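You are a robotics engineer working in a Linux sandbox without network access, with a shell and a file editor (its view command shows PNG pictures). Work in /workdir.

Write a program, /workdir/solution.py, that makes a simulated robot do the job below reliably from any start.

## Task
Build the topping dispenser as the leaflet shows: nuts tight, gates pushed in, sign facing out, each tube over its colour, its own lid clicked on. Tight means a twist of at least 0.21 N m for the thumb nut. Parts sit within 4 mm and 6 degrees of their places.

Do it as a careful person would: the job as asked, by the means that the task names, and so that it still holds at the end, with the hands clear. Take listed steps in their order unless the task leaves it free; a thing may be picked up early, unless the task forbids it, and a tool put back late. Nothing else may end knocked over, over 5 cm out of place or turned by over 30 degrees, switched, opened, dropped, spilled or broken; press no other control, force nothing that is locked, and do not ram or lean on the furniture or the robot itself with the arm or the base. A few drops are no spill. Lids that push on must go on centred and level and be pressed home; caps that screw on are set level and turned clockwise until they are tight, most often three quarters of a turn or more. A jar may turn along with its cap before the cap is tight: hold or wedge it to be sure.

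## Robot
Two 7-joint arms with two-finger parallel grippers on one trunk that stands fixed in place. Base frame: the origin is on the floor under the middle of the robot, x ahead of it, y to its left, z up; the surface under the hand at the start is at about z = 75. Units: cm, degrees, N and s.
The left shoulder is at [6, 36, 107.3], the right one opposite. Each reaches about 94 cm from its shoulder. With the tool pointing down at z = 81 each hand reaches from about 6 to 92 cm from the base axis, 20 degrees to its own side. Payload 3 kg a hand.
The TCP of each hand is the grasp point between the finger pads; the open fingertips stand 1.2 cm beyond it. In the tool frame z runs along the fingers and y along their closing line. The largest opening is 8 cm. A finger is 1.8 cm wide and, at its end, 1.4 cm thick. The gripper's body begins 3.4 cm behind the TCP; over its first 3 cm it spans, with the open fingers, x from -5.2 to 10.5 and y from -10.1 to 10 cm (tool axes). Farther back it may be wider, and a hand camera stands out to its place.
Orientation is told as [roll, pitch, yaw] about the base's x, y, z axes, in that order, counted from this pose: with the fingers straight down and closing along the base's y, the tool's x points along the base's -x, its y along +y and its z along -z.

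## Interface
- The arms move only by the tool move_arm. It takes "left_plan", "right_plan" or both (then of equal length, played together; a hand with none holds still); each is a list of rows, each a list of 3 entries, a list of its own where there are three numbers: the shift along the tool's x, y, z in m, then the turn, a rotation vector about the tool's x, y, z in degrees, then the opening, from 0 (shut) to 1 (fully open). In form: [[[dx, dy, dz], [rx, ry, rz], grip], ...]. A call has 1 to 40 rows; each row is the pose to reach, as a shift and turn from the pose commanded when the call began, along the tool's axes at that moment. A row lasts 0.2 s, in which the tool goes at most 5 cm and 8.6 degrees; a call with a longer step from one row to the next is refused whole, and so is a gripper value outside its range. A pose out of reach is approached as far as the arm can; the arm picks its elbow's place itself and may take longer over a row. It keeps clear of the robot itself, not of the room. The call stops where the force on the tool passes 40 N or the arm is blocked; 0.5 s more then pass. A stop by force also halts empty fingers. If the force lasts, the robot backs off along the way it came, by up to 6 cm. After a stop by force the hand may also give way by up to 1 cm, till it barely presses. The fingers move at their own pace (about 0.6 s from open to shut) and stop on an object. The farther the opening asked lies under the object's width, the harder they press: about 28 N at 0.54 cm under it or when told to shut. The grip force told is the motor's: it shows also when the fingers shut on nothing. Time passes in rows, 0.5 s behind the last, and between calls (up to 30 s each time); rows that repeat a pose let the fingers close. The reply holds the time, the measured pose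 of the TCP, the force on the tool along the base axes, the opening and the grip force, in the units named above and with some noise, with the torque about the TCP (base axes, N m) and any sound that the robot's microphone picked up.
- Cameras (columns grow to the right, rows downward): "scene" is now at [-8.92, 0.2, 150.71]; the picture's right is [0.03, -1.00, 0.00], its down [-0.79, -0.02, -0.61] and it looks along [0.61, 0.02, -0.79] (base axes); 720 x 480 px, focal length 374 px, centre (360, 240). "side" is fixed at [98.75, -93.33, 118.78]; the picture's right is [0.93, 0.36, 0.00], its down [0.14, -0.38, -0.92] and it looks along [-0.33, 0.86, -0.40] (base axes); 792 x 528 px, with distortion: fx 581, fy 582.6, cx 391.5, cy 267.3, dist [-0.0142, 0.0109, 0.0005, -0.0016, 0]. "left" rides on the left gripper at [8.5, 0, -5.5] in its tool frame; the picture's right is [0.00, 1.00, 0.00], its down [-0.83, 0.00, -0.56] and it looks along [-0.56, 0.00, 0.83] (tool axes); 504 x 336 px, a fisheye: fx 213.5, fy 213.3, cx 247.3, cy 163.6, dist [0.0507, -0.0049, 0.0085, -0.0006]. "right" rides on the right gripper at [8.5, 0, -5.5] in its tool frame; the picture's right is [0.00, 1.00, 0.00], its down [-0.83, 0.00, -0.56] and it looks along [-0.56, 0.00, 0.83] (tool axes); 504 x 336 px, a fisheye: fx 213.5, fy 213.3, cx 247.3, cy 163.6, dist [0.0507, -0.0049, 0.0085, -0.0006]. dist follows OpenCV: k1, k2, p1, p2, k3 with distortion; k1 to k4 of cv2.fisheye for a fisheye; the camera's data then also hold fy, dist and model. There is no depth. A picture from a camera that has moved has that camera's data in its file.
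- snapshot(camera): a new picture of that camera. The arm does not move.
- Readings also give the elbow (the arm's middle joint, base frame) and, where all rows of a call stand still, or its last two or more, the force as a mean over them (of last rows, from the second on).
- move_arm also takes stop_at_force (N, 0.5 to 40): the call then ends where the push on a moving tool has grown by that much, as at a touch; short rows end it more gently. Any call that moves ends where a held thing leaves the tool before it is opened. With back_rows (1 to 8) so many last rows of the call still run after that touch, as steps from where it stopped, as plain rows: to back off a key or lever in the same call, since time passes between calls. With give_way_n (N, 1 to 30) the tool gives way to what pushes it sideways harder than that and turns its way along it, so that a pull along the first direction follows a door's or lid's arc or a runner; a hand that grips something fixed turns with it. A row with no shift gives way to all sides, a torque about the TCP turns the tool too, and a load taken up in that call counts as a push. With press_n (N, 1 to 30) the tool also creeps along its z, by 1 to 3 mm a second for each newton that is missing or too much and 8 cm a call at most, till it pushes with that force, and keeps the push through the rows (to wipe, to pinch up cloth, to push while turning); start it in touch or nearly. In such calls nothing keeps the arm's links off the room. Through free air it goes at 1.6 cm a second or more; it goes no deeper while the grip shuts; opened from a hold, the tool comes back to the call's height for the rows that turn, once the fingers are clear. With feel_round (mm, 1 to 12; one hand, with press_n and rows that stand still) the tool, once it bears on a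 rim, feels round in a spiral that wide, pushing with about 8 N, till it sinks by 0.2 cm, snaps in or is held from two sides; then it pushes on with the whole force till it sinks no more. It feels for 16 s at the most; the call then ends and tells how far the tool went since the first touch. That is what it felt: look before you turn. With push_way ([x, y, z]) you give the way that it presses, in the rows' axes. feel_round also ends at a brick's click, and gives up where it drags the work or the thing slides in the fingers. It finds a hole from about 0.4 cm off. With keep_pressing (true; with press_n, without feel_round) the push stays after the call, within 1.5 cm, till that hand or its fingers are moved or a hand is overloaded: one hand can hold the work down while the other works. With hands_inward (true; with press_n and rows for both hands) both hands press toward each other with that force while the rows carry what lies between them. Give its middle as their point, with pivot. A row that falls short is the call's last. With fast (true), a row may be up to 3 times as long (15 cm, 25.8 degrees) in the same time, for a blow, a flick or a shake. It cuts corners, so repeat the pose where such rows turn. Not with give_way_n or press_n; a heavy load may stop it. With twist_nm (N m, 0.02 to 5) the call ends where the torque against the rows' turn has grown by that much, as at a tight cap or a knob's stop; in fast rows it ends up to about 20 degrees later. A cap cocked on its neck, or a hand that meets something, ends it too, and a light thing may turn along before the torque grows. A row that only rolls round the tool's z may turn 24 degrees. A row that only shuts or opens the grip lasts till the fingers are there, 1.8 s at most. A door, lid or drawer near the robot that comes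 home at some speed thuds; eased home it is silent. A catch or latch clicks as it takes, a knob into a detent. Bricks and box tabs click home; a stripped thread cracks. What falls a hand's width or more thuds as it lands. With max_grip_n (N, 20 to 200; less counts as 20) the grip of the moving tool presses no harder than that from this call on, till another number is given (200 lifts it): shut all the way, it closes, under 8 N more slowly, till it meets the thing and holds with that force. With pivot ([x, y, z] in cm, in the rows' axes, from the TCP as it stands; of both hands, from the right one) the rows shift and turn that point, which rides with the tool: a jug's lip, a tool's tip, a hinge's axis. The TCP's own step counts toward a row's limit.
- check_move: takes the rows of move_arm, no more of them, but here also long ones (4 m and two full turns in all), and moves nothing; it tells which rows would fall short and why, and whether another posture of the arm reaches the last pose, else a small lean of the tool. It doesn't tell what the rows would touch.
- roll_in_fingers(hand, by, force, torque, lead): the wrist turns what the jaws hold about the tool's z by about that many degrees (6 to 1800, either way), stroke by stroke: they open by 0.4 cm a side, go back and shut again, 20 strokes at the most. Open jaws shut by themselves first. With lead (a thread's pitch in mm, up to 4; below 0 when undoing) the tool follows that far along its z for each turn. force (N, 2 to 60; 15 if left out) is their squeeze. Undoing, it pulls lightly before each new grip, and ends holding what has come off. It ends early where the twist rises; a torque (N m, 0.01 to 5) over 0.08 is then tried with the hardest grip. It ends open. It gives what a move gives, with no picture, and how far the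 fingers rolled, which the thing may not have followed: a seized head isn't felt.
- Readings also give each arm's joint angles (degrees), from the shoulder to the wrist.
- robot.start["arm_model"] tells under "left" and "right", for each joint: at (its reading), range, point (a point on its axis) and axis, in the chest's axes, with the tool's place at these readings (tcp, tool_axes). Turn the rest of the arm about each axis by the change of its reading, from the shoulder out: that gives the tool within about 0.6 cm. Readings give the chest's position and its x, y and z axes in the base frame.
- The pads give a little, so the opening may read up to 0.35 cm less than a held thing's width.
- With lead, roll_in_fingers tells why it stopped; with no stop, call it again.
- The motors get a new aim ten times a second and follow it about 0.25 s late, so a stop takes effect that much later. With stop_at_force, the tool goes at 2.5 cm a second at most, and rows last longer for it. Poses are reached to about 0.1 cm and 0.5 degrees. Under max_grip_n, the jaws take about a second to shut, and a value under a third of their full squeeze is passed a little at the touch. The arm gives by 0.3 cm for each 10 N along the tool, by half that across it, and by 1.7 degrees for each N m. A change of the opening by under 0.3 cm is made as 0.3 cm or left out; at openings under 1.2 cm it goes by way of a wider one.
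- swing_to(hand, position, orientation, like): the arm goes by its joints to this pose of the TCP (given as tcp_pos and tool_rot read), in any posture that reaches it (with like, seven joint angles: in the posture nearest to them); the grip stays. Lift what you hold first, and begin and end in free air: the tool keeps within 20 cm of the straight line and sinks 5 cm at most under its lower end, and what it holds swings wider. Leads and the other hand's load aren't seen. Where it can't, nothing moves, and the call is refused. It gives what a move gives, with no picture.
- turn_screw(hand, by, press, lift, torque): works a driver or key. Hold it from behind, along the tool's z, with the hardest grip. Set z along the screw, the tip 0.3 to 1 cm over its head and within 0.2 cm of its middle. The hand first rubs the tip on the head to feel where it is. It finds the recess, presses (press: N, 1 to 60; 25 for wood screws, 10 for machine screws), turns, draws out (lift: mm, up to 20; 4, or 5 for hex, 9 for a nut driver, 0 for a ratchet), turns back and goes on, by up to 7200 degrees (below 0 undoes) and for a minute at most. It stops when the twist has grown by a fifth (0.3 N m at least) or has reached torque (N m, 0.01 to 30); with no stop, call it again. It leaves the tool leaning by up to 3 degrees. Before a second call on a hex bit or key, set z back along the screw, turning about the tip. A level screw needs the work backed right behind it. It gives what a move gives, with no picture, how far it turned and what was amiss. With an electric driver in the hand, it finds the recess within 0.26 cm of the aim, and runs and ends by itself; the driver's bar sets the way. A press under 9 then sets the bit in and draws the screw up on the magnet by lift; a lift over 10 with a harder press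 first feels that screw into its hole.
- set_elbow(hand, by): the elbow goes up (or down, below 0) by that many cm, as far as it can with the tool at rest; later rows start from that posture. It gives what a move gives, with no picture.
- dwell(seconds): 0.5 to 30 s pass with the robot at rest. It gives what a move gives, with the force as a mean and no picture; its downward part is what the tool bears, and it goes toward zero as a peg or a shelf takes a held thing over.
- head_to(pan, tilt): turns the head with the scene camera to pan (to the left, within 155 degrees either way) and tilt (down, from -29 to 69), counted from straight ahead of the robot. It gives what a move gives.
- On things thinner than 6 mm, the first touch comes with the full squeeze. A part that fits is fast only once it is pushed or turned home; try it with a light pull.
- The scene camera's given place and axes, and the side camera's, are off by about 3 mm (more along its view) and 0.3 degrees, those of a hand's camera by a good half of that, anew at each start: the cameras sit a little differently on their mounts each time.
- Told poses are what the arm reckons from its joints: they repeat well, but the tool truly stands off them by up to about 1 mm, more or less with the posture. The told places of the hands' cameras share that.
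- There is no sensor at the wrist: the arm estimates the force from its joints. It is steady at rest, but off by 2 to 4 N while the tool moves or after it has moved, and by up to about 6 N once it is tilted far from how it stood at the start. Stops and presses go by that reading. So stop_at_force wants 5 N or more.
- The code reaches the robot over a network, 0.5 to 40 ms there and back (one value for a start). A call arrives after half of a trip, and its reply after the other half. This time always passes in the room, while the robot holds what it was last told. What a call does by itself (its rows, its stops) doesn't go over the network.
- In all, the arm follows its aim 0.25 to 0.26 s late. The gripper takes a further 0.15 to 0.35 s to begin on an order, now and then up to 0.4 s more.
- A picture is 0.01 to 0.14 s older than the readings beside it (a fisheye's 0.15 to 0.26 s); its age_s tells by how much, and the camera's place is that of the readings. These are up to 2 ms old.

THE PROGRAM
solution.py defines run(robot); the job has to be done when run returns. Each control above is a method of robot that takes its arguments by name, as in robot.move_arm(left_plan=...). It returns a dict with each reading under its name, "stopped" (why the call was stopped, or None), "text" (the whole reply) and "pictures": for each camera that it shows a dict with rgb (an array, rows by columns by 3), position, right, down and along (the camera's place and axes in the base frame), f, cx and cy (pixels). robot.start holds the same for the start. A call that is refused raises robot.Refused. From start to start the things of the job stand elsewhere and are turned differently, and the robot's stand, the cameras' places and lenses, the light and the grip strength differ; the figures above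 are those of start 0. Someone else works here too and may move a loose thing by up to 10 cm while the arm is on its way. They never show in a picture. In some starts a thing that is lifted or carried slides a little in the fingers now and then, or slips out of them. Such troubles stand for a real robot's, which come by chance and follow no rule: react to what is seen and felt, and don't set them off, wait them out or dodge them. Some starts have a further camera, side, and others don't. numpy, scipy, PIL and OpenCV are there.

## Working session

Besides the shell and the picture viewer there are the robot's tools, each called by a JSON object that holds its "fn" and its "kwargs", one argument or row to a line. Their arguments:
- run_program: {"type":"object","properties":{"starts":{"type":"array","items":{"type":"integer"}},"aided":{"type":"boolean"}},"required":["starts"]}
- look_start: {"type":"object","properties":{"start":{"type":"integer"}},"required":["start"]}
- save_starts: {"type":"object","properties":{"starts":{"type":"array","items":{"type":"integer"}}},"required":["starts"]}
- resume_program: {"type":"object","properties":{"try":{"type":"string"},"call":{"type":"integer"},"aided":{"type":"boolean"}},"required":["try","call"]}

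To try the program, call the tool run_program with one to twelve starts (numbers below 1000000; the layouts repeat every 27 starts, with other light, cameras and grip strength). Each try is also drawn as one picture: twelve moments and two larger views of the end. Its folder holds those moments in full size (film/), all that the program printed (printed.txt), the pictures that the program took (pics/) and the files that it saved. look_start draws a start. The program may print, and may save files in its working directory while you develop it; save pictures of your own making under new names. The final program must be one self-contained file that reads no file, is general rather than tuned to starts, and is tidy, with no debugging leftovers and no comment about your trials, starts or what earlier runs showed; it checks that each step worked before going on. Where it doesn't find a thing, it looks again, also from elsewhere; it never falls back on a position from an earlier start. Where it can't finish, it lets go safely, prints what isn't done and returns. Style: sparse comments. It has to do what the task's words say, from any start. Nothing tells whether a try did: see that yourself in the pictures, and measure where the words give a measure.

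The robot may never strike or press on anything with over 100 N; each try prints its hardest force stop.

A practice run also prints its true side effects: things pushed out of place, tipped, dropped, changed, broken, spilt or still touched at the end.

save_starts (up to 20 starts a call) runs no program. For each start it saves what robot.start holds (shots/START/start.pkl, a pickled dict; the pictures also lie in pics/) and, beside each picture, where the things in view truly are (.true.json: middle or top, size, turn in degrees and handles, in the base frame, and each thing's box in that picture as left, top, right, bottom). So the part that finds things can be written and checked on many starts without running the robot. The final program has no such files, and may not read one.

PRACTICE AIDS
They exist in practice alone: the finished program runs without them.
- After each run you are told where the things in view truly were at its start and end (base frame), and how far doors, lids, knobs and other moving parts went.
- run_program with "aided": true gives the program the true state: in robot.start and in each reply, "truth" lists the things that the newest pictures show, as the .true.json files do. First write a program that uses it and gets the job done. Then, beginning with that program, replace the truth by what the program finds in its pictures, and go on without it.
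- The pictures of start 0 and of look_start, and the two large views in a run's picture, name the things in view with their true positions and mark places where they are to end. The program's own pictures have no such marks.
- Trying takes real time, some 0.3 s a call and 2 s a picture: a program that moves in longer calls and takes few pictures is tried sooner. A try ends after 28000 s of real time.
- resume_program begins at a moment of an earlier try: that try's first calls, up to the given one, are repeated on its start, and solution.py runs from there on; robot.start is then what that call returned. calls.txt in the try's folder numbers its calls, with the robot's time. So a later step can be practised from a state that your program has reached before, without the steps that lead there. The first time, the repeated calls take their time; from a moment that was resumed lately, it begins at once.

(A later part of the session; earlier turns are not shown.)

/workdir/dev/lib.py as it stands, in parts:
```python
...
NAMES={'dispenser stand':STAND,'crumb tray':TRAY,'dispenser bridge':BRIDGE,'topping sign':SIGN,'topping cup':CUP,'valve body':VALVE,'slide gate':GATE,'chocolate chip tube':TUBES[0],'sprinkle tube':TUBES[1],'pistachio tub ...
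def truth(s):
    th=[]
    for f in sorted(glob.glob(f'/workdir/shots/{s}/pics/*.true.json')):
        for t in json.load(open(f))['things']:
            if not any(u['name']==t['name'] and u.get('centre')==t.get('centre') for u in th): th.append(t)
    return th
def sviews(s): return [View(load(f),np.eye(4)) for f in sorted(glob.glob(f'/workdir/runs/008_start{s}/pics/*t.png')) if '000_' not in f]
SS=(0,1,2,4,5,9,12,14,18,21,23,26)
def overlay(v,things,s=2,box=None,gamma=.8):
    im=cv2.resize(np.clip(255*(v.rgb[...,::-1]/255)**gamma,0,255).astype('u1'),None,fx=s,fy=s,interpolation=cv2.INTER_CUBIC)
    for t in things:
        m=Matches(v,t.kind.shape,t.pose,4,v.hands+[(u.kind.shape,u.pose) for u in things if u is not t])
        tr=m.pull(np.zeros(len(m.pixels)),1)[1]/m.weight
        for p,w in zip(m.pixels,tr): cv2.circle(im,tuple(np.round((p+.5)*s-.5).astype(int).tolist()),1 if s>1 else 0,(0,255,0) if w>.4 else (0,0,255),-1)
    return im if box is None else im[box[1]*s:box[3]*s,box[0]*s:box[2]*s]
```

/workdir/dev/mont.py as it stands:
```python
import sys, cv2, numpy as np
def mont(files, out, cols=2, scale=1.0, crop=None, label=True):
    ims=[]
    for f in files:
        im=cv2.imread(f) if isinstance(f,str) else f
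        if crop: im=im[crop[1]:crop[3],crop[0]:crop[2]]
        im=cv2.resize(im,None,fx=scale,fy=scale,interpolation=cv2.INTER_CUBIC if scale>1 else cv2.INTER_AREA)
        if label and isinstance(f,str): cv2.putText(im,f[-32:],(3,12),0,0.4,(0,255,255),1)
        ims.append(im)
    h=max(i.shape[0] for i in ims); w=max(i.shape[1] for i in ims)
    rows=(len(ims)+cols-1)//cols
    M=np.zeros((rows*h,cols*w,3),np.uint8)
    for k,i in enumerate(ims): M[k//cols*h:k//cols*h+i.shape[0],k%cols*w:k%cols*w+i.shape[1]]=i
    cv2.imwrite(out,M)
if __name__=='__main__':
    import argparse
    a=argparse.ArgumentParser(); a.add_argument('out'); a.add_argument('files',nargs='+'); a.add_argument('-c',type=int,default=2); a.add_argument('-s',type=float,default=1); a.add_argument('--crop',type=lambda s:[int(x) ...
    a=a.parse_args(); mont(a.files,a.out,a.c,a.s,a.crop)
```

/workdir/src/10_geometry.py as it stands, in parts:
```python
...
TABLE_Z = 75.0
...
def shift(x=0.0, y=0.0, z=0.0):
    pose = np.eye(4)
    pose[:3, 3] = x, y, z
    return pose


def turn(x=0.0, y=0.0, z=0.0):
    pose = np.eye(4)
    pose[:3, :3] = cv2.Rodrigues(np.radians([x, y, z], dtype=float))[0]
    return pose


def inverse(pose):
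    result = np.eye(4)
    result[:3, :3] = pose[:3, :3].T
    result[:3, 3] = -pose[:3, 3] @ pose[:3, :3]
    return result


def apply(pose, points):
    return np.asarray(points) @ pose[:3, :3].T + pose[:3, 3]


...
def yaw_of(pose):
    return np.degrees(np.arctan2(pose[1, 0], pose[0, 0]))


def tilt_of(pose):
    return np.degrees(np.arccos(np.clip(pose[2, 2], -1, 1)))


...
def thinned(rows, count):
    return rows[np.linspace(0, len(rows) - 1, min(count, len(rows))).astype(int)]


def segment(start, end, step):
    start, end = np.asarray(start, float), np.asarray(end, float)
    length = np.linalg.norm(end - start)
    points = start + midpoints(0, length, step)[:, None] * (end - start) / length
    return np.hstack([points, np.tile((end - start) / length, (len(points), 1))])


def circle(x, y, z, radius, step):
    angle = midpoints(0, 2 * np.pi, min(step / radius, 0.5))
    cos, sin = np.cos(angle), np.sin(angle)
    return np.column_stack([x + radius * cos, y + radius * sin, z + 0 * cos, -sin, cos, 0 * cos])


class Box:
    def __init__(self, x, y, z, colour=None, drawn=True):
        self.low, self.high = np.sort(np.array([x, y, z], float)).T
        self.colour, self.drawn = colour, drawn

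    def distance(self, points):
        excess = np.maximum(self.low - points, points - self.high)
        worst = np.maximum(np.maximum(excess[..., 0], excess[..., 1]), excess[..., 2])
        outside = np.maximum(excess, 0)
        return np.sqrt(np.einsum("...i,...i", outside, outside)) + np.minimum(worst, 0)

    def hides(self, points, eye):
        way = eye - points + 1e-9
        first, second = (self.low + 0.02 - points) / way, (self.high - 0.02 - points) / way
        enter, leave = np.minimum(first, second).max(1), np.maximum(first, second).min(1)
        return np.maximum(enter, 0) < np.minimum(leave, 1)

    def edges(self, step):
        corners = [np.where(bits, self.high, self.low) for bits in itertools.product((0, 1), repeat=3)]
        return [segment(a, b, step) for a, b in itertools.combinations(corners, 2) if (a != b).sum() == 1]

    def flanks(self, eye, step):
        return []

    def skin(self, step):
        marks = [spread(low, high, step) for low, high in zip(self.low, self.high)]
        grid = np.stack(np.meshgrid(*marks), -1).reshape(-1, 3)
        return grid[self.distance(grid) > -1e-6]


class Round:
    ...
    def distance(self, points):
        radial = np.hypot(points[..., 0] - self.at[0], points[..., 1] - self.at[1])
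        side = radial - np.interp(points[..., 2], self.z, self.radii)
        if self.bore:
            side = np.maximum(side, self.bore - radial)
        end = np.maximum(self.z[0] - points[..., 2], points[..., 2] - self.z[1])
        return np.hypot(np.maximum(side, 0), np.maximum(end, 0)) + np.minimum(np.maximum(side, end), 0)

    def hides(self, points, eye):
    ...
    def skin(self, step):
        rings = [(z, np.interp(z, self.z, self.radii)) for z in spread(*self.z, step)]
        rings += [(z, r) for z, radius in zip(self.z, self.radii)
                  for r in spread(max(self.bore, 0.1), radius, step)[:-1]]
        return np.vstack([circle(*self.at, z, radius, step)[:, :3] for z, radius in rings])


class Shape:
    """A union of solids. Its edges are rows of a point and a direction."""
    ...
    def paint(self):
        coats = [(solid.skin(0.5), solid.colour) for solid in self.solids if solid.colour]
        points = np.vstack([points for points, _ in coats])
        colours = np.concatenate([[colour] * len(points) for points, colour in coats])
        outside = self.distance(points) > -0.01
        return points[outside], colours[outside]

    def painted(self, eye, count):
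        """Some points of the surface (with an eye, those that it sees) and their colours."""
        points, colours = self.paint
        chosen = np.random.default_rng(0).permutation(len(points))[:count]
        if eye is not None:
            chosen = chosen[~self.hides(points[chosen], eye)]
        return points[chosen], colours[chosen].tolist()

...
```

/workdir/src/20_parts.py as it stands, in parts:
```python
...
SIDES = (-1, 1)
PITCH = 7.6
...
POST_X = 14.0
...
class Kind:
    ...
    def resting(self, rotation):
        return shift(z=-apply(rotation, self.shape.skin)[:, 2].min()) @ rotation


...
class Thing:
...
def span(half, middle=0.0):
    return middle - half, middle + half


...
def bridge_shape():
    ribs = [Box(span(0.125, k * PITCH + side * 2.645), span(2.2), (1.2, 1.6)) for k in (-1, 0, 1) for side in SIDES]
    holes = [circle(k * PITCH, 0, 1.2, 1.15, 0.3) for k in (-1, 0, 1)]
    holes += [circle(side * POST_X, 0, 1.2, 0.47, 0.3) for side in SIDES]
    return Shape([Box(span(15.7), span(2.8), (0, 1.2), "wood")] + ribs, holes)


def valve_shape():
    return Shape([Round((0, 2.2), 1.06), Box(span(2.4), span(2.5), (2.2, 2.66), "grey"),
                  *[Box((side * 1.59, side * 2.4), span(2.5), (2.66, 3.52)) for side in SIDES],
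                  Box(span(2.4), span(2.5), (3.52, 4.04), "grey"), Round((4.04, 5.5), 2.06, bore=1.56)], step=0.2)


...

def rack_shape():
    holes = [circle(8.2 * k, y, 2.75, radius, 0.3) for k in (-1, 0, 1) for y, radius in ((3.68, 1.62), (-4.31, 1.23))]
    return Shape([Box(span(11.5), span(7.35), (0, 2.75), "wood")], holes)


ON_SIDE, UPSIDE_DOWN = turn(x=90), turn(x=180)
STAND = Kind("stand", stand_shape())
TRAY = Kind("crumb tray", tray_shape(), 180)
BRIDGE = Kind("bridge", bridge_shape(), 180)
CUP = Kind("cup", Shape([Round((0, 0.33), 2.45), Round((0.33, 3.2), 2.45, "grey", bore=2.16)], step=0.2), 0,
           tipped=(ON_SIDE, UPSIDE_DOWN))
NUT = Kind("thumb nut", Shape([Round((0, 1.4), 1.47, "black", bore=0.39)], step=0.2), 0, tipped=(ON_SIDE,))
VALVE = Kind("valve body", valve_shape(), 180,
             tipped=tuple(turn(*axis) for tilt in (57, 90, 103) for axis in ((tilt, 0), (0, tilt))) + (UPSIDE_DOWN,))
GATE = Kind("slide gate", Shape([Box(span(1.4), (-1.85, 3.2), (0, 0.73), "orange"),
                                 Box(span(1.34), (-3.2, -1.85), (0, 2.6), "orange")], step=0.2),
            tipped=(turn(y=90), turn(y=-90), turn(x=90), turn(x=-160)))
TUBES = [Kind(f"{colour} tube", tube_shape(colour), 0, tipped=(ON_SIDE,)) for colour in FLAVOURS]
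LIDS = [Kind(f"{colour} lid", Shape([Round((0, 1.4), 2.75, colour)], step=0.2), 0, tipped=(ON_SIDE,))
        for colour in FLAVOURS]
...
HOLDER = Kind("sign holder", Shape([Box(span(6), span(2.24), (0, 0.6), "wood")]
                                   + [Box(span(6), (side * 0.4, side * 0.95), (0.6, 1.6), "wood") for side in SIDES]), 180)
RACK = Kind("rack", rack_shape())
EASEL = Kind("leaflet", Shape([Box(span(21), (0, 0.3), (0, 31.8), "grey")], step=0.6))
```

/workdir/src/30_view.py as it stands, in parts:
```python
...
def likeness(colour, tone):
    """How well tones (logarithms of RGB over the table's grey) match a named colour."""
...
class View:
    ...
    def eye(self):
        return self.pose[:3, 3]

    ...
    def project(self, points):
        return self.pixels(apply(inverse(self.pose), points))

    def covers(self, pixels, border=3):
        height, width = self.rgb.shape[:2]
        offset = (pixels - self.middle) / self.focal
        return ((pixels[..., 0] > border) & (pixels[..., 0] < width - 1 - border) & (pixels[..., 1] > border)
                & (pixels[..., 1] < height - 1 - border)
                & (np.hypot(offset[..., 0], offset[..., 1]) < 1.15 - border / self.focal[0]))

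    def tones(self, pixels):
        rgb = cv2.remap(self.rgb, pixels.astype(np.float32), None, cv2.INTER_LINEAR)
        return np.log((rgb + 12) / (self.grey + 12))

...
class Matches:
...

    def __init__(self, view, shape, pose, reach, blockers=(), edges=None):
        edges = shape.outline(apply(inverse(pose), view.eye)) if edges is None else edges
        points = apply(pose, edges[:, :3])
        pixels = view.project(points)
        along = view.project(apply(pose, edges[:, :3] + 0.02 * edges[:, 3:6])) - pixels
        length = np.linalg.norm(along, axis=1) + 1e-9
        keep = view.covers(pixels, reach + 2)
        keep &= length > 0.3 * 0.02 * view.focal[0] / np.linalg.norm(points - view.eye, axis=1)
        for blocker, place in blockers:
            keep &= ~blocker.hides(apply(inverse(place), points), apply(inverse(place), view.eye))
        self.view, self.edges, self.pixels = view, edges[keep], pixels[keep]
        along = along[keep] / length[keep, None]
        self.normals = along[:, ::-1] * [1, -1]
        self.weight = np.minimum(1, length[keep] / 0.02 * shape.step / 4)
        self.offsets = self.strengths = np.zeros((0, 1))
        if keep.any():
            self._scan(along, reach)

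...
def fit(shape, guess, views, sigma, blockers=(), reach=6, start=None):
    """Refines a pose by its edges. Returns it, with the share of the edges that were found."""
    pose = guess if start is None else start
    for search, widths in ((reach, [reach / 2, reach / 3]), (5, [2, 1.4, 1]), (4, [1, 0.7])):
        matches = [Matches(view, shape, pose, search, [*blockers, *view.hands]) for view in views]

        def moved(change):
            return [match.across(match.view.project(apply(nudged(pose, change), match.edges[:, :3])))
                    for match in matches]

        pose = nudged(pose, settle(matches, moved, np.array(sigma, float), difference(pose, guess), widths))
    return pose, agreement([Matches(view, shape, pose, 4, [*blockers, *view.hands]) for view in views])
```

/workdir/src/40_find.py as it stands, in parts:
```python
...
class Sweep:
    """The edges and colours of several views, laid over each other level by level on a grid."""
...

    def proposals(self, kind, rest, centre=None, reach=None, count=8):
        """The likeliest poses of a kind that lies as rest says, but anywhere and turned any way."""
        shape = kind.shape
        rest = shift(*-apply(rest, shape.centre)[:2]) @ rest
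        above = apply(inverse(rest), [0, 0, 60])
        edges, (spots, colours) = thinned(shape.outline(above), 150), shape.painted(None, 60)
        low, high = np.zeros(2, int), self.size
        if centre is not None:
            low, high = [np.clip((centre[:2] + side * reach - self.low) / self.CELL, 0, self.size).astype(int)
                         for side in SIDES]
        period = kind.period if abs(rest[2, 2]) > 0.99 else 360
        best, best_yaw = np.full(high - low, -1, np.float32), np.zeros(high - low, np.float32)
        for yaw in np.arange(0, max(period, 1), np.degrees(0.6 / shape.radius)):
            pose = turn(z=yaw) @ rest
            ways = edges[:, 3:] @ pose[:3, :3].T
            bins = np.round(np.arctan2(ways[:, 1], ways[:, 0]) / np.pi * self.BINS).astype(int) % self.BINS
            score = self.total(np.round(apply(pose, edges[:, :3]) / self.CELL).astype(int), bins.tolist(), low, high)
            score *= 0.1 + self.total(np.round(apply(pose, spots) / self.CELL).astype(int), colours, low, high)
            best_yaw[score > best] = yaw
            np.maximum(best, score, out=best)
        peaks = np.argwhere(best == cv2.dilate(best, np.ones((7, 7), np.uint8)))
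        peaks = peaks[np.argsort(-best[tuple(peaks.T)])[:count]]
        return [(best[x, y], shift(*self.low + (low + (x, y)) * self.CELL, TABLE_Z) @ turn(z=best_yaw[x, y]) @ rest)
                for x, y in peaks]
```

View /workdir/view/a.png

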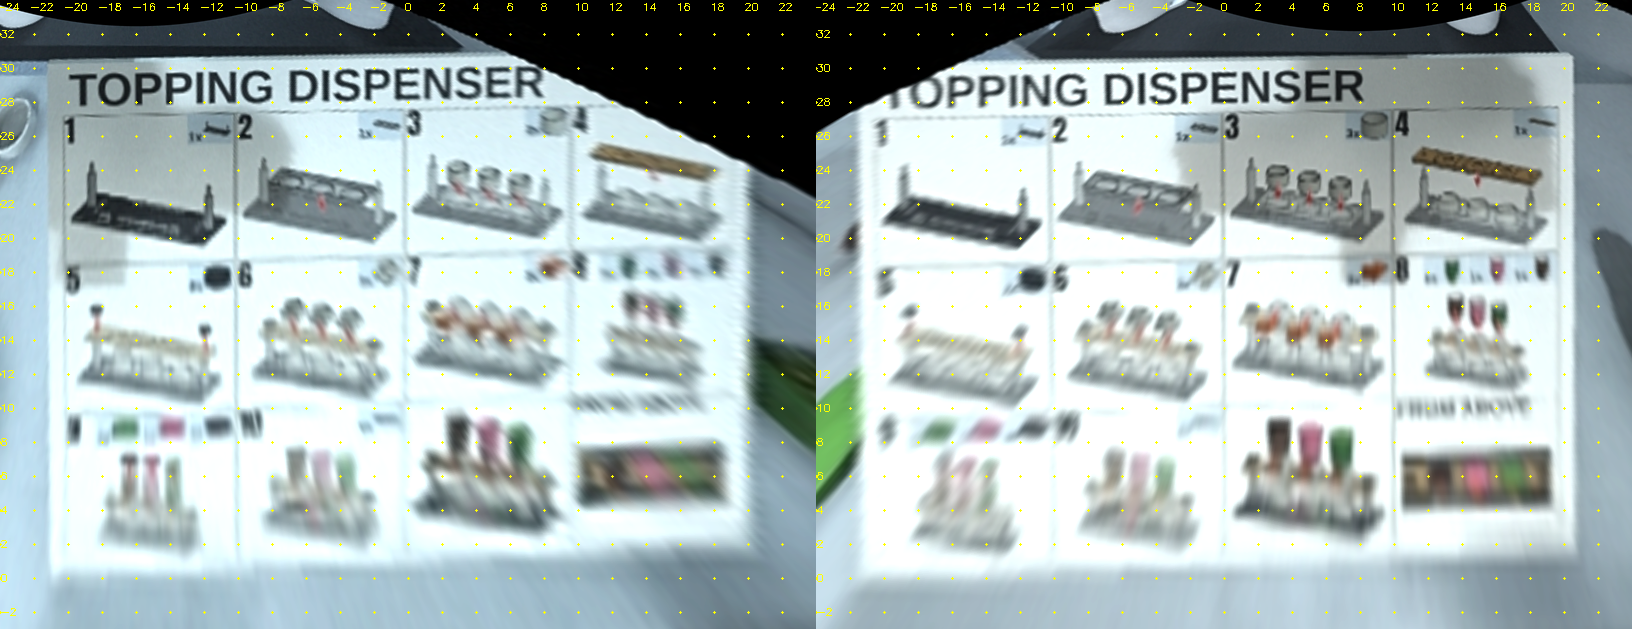

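```bash
cd /workdir && python - <<'EOF'
s=open('/workdir/src/10_geometry.py').read()
s=s.replace('''class Box:
    def __init__(self, x, y, z, colour=None, drawn=True):
        self.low, self.high = np.sort(np.array([x, y, z], float)).T
        self.colour, self.drawn = colour, drawn
''','''class Box:
    """A block. Its holes are drilled from above and given as x, y, radius and the height of their floor."""

    def __init__(self, x, y, z, colour=None, drawn=True, holes=()):
        self.low, self.high = np.sort(np.array([x, y, z], float)).T
        self.colour, self.drawn, self.holes = colour, drawn, holes
''')
s=s.replace('''        return np.sqrt(np.einsum("...i,...i", outside, outside)) + np.minimum(worst, 0)
''','''        result = np.sqrt(np.einsum("...i,...i", outside, outside)) + np.minimum(worst, 0)
        for x, y, radius, floor in self.holes:
            inside = radius - np.hypot(points[..., 0] - x, points[..., 1] - y)
            result = np.maximum(result, np.minimum(inside, points[..., 2] - floor))
        return result
''')
s=s.replace('''        return [segment(a, b, step) for a, b in itertools.combinations(corners, 2) if (a != b).sum() == 1]
''','''        return ([segment(a, b, step) for a, b in itertools.combinations(corners, 2) if (a != b).sum() == 1]
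                + [circle(x, y, self.high[2], radius, step) for x, y, radius, _ in self.holes])
''')
s=s.replace('''        return grid[self.distance(grid) > -1e-6]''','''        return grid[np.abs(self.distance(grid)) < 1e-6]''')
s=s.replace("coats = [(solid.skin(0.5), solid.colour)","coats = [(solid.skin(2 * self.step), solid.colour)")
open('/workdir/src/10_geometry.py','w').write(s)

s=open('/workdir/src/20_parts.py').read()
a=s.index('    holes = [circle(k * PITCH'); b=s.index('def valve_shape')
s=s[:a]+'''    holes = [(k * PITCH, 0, 1.15, -9) for k in (-1, 0, 1)] + [(side * POST_X, 0, 0.47, -9) for side in SIDES]
    return Shape([Box(span(15.7), span(2.8), (0, 1.2), "wood", holes=holes)] + ribs)


'''+s[b:]
a=s.index('def rack_shape'); b=s.index('ON_SIDE, UPSIDE')
s=s[:a]+s[b:]
s=s.replace('RACK = Kind("rack", rack_shape())','''RACK_HOLES = [(8.2 * k, y, radius, 0.65) for k in (-1, 0, 1) for y, radius in ((3.68, 1.62), (-4.31, 1.23))]
RACK = Kind("rack", Shape([Box(span(11.5), span(7.35), (0, 2.75), "wood", holes=RACK_HOLES)]))''')
a=s.index('EASEL = ')
s=s[:a]+'''LEAFLET = Kind("leaflet", Shape([Box(span(21), (0, 0.1), (0.5, 30.5), "grey")],
                                [segment((x, 0, 1.3), (x, 0, 27.4), 0.6) for x in (-10.1, 0, 10.1)]
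                                + [segment((-20, 0, z), (20, 0, z), 0.6) for z in (10, 18.7, 27.4)], step=0.6))
LEAFLET_LEAN = turn(x=-30)
EASEL_FOOT = Kind("easel", Shape([Box(span(21), (0, 18.5), (0, 0.5))], step=1))
TABLE_HALF = np.array([40.5, 60.0])
TABLE = Kind("table", Shape([Box(*map(span, TABLE_HALF), (-0.1, 0), "grey")], step=1.5), 180)
'''
open('/workdir/src/20_parts.py','w').write(s)

s=open('/workdir/src/30_view.py').read()
s=s.replace('''        for blocker, place in blockers:
            keep &= ~blocker.hides(apply(inverse(place), points), apply(inverse(place), view.eye))
''','''        keep[keep] = view.unhidden(points[keep], blockers)
''')
s=s.replace('''    def tones(self''','''    def unhidden(self, points, blockers):
        keep = np.ones(len(points), bool)
        for shape, pose in [*self.hands, *blockers]:
            way, offset = points - self.eye, apply(pose, shape.centre) - self.eye
            nearest = way * np.clip(way @ offset / (way ** 2).sum(1), 0, 1)[:, None]
            close = keep & (np.linalg.norm(nearest - offset, axis=1) < shape.radius)
            if close.any():
                keep[close] = ~shape.hides(apply(inverse(pose), points[close]), apply(inverse(pose), self.eye))
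        return keep

    def tones(self''')
s=s.replace("[*blockers, *view.hands]","blockers")
open('/workdir/src/30_view.py','w').write(s)

s=open('/workdir/src/40_find.py').read()
s=s.replace("centre=None, reach=None, count=8):","count, centre=None, reach=None, yaws=None):")
s=s.replace('''        period = kind.period if abs(rest[2, 2]) > 0.99 else 360
''','''        yaws = yaws or (0, max(kind.period, 1) if abs(rest[2, 2]) > 0.99 else 360)
''').replace("np.arange(0, max(period, 1), np.deg","np.arange(*yaws, np.deg")
s+='''

ON_TABLE = (0.5, 0.5, 0.03, 0, 0, 5)


def best_views(shape, pose, views, blockers, count):
    points = apply(pose, thinned(shape.skin, 30))
    worth = [(view.covers(view.project(points)) & view.unhidden(points, blockers)).mean()
             / np.linalg.norm(points.mean(0) - view.eye) for view in views]
    return [views[k] for k in np.argsort(worth)[::-1][:count] if worth[k] >= 0.3 * max(worth)]


def colour_match(shape, pose, views, blockers):
    matches = []
    for view in views:
        points, colours = shape.painted(apply(inverse(pose), view.eye), 200)
        points = apply(pose, points)
        pixels = view.project(points)
        seen = view.covers(pixels) & view.unhidden(points, blockers)
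        for colour in set(colours):
            chosen = seen & (np.array(colours) == colour)
            if chosen.any():
                matches.extend(likeness(colour, view.tones(pixels[None, chosen]))[0])
    return sum(matches) / (len(matches) + 2)


def examine(kind, guess, views, others, sigma=ON_TABLE):
    """Fits a kind near a guess. Returns how well it matches the pictures, and the thing."""
    blockers = [(other.kind.shape, other.pose) for other in others]
    views = best_views(kind.shape, guess, views, blockers, 4 if kind.shape.radius < 8 else 8)
    pose, edges = fit(kind.shape, guess, views, sigma, blockers)
    return edges * colour_match(kind.shape, pose, views, blockers) ** 0.5, Thing(kind, pose)


def overlaps(thing, others, depth=0.25):
    for other in others:
        if np.linalg.norm(thing.centre - other.centre) < thing.kind.shape.radius + other.kind.shape.radius:
            small, large = sorted((thing, other), key=lambda one: one.kind.shape.radius)
            distances = large.distance(apply(small.pose, thinned(small.kind.shape.skin, 300)))
            if (distances.min() < -depth or (distances < 0.05).mean() > 0.25
                    or np.linalg.norm(thing.centre - other.centre) < 2.2):
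                return True
    return False


def pick_out(wanted, sweep, known, table):
    """Finds the wanted kinds (a list, with repeats) among the things that are known."""
    candidates = []
    for kind in dict.fromkeys(wanted):
        guesses = []
        for rest in [np.eye(4)] + [kind.resting(rotation) for rotation in kind.tipped]:
            free = ((score, pose) for score, pose in sweep.proposals(kind, rest, 60)
                    if table.distance(pose[:3, 3]) < pose[2, 3] - TABLE_Z + 0.5 and not overlaps(Thing(kind, pose), known, 0.6))
            guesses += itertools.islice(free, len(wanted) + 2 if rest[2, 2] > 0.99 else 2)
        for rack in [thing for thing in known if thing.kind is RACK and kind in (VALVE, *TUBES)]:
            for x, y, _, floor in RACK_HOLES[kind is VALVE::2]:
                guesses += sweep.proposals(kind, shift(z=floor), 1, apply(rack.pose, (x, y, 0)), 0.6)
        for score, guess in guesses:
            candidates.append((score, *examine(kind, guess, sweep.views, known)))
    return candidates
'''
open('/workdir/src/40_find.py','w').write(s)
EOF
sed -i 's/v.hands+\[(u.kind/[(u.kind/' dev/lib.py
cat > dev/d1.py <<'EOF'
exec(open('dev/lib.py').read())
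for s in map(int,sys.argv[1:]):
    t0=time.time()
    vs=sviews(s); sw=Sweep(vs,(15,-90),(115,90)); T=truth(s)
    P=sw.proposals(TABLE,np.eye(4),3,yaws=(-15,15)); table=Thing(TABLE,P[0][1]); print('---',s,[(round(float(a),2),p[:2,3],round(yaw_of(p),1)) for a,p in P])
    C=[(a,*examine(LEAFLET,p,vs,[])) for a,p in sw.proposals(LEAFLET,LEAFLET_LEAN,3)]
    print([(f'{a:.2f} {b:.2f}',t.pose[:2,3],round(yaw_of(t.pose))) for a,b,t in C])
    known=[C[0][2],Thing(EASEL_FOOT,C[0][2].pose@inverse(LEAFLET_LEAN))]
    for wanted in [[STAND],[RACK],[BRIDGE],[HOLDER],[TRAY],LIDS,TUBES,[GATE]*3,[CUP]*3+[VALVE]*3,[NUT]*2]:
        C=pick_out(wanted,sw,known,table); left=list(wanted); o=[]; n=0
        for a,b,t in sorted(C,key=lambda c:-c[1]*c[0]**.0):
            if overlaps(t,known): continue
            c=t.centre; hit=[u for u in T if NAMES[u['name']] is t.kind and np.hypot(*(c[:2]-u['centre'][:2]))<1.2]
            ok=t.kind in left
            if ok: left.remove(t.kind); known.append(t)
            else: n+=1
            if ok or n<3: o.append(f"{'' if ok else '-'}{t.kind.name[:2]}{a:.2f}/{b:.2f}({c[0]:.0f},{c[1]:.0f}{' T%d'%tilt_of(t.pose) if tilt_of(t.pose)>1 else ''}){'*' if hit else ''}")
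        print(*o)
    print('%.0fs'%(time.time()-t0))
EOF
python dev/d1.py 0 23 4
```

```text
--- 0 [(0.49, array([61.55, -1.8 ]), np.float64(-0.3)), (0.45, array([57. , -1.8]), np.float64(-0.3)), (0.43, array([59.1, -1.8]), np.float64(-0.3))]
[('0.46 0.63', array([44.37,  4.19]), 91), ('0.40 0.47', array([44.24, 14.48]), 91), ('0.38 0.45', array([44.48, -5.88]), 91)]
st0.35/0.59(71,-0)*
ra0.67/0.63(53,29)
br0.49/0.63(50,-2)*
si0.40/0.41(59,-32) -si0.06/0.00(40,58) -si0.06/0.00(36,58)
cr0.57/0.62(83,-37)*
pi0.79/0.73(65,-18) gr0.79/0.72(42,-25) br0.67/0.66(32,-38) -br0.39/0.35(59,-35 T90) -pi0.11/0.23(41,19 T90)
gr0.16/0.35(41,36)* pi0.23/0.31(66,16)* br0.09/0.21(60,-33 T90) -pi0.04/0.12(40,19 T90) -br0.08/0.10(50,47)*
sl0.29/0.51(81,34)* sl0.28/0.45(78,13)* sl0.28/0.43(71,31)*
cu0.59/0.66(27,-28)* cu0.60/0.63(54,-49)* va0.46/0.60(77,47)* cu0.57/0.60(83,-15)* va0.44/0.57(86,25)* -cu0.52/0.39(45,21 T90) va0.26/0.38(74,47) -cu0.48/0.35(44,9 T90)
th0.55/0.70(65,50) th0.35/0.51(78,21) -th0.21/0.33(84,26) -th0.43/0.28(42,58 T90)
23s
--- 23 [(0.48, array([ 62.6, -23.5]), np.float64(-0.3)), (0.4, array([ 57.  , -23.15]), np.float64(0.2)), (0.39, array([ 59.45, -23.15]), np.float64(0.2))]
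[('0.20 0.17', array([44.75,  2.72]), 90), ('0.18 0.16', array([44.74, -0.58]), 90), ('0.18 0.16', array([44.36,  6.23]), 91)]
st0.38/0.59(62,-24)*
ra0.41/0.49(72,-54)
br0.38/0.55(75,-22)*
si0.34/0.43(68,7) -si0.08/0.02(81,-71)
cr0.51/0.63(48,14)*
gr0.74/0.69(84,28) pi0.58/0.62(86,13) br0.71/0.57(76,3) -pi0.17/0.43(86,-53 T90) -pi0.20/0.40(85,-55 T90)
gr0.24/0.53(51,-71)* pi0.29/0.49(86,-54)* br0.16/0.35(80,-67)* -br0.06/0.24(76,-62) -br0.19/0.21(87,-40 T90)
sl0.47/0.57(41,-39)* sl0.26/0.56(58,-72)* sl0.31/0.46(56,-61)* -sl0.04/0.09(57,-64)
cu0.57/0.63(72,28)* va0.35/0.56(69,-70)* va0.43/0.56(60,-46)* cu0.45/0.53(86,2)* va0.47/0.51(68,-54)* cu0.42/0.48(48,-15)* -va0.19/0.37(84,-37) -cu0.41/0.36(70,-32 T90)
th0.59/0.70(48,-35) th0.47/0.62(51,-24) -th0.17/0.39(87,-40) -th0.37/0.37(83,-70 T90)
24s
--- 4 [(0.47, array([ 67.85, -18.25]), np.float64(-0.3)), (0.37, array([ 59.8 , -18.25]), np.float64(0.2)), (0.34, array([ 57.35, -18.25]), np.float64(0.2))]
[('0.18 0.16', array([ 42.84, -36.41]), -179), ('0.17 0.16', array([ 42.35, -25.83]), -90), ('0.16 0.19', array([62.26, 54.62]), -180)]
st0.36/0.55(68,-18)*
ra0.44/0.44(74,-47)
br0.43/0.62(81,-18)*
si0.38/0.44(69,10) -si0.09/0.15(43,-30)
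cr0.49/0.59(53,24)*
pi0.85/0.75(79,30) gr0.74/0.71(86,5) br0.41/0.53(92,15) -gr0.22/0.36(92,-58) -br0.16/0.35(93,-43)
gr0.24/0.46(90,-57)* br0.31/0.45(78,-39) -br0.27/0.29(93,-45 T90) -br0.12/0.20(76,-32) pi0.07/0.14(74,26)
sl0.50/0.60(46,-20)* sl0.35/0.59(44,-32)* sl0.35/0.59(40,-24)* -sl0.24/0.28(40,-23 T90) -sl0.08/0.08(45,-17)
va0.40/0.60(75,-70)* va0.55/0.58(40,-41)* cu0.58/0.56(43,0)* va0.55/0.56(70,-39)* cu0.54/0.55(76,19)* -va0.19/0.36(90,-42) cu0.41/0.34(87,-44 T90) -cu0.38/0.29(49,-6)
th0.51/0.55(49,-6) th0.17/0.36(71,27) -th0.25/0.00(64,-65) -th0.17/0.00(64,-69)
22s
```

```bash
cd /workdir && cat > /tmp/t.py <<'EOF'
exec(open('dev/lib.py').read())
rows=[[],[],[],[],[],[]];extra=[]
for s in SS:
    vs=sviews(s); T=truth(s)
    for t in T:
        k=NAMES[t['name']]; c=np.array(t['centre'])
        if k in TUBES or t['tilt']>5:
            ok=[v for v in vs if v.covers(v.project(c),12) and v.unhidden(c[None],[])[0]]
            ok.sort(key=lambda v:abs(np.hypot(*(v.eye-c)[:2])-(18 if k in TUBES else 0)))
            for j,v in enumerate(ok[:2] if k in TUBES else ok[:3]):
                im=cv2.resize(cv2.getRectSubPix(v.rgb.astype('u1'),(64,64),v.project(c).tolist())[...,::-1],None,fx=2,fy=2,interpolation=cv2.INTER_CUBIC)
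                (rows[2*TUBES.index(k)+j] if k in TUBES else extra).append(im)
            if k in TUBES:
                P=c+np.random.default_rng(0).uniform(-1,1,(50,3))*[1.2,1.2,1.5]-[0,0,1]
                to=np.median(ok[0].tones(ok[0].project(P)[None])[0],0); a=to[0]-to[1]; b=to[:2].mean()-to[2]
                t['d']=f'{np.degrees(np.arctan2(b,a)):.0f}/{np.hypot(a,b):.2f}/{to.mean():.2f}'
            else: print(t)
    print(s,[t['d'] for k in TUBES for t in T if NAMES[t['name']] is k])
mont(sum(rows,[])+extra,'view/a.png',12)
EOF
python /tmp/t.py
```

```text
{'name': 'valve body', 'centre': [66.1, 27.7, 77.3], 'size': [4.8, 5.0, 5.5], 'yaw': 3.0, 'tilt': 57, 'foot_top_z': [73.8, 80.8], 'box': [287, 128, 327, 165]}
0 ['55/0.01/-0.01', '-89/0.05/0.54', '-109/0.08/-0.22']
1 ['-79/0.05/-0.87', '-20/0.09/-0.43', '103/0.19/-0.55']
{'name': 'valve body', 'centre': [75.5, 23.3, 77.4], 'size': [4.8, 5.0, 5.5], 'yaw': -170.0, 'tilt': 90, 'foot_top_z': [75.0, 79.8], 'box': [254, 195, 279, 221]}
2 ['-87/0.09/-0.36', '-17/0.20/-0.61', '-105/0.09/-0.21']
4 ['-75/0.08/-0.76', '-23/0.15/0.00', '113/0.38/-0.49']
5 ['37/0.02/-1.03', '26/0.20/-0.51', '132/0.50/-0.43']
9 ['-38/0.03/-0.88', '-60/0.14/-0.09', '125/0.27/-0.56']
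{'name': 'valve body', 'centre': [50.4, 56.3, 77.4], 'size': [4.8, 5.0, 5.5], 'yaw': 12.0, 'tilt': 55, 'foot_top_z': [73.7, 81.0], 'box': [397, 73, 430, 108]}
12 ['-7/0.05/-1.37', '-9/0.15/-0.28', '32/0.09/0.77']
14 ['43/0.08/-0.84', '11/0.19/-0.67', '66/0.08/-0.20']
18 ['45/0.10/-0.69', '44/0.02/0.28', '-130/0.04/-0.33']
{'name': 'valve body', 'centre': [70.0, 35.3, 77.4], 'size': [4.8, 5.0, 5.5], 'yaw': -127.0, 'tilt': 90, 'foot_top_z': [75.0, 79.8], 'box': [276, 190, 307, 222]}
21 ['-42/0.08/-0.81', '-8/0.23/-0.47', '-98/0.02/-0.10']
23 ['-80/0.12/-0.81', '-18/0.29/-0.14', '108/0.34/-0.62']
26 ['-81/0.03/0.41', '-19/0.15/-0.33', '128/0.20/-0.50']
```

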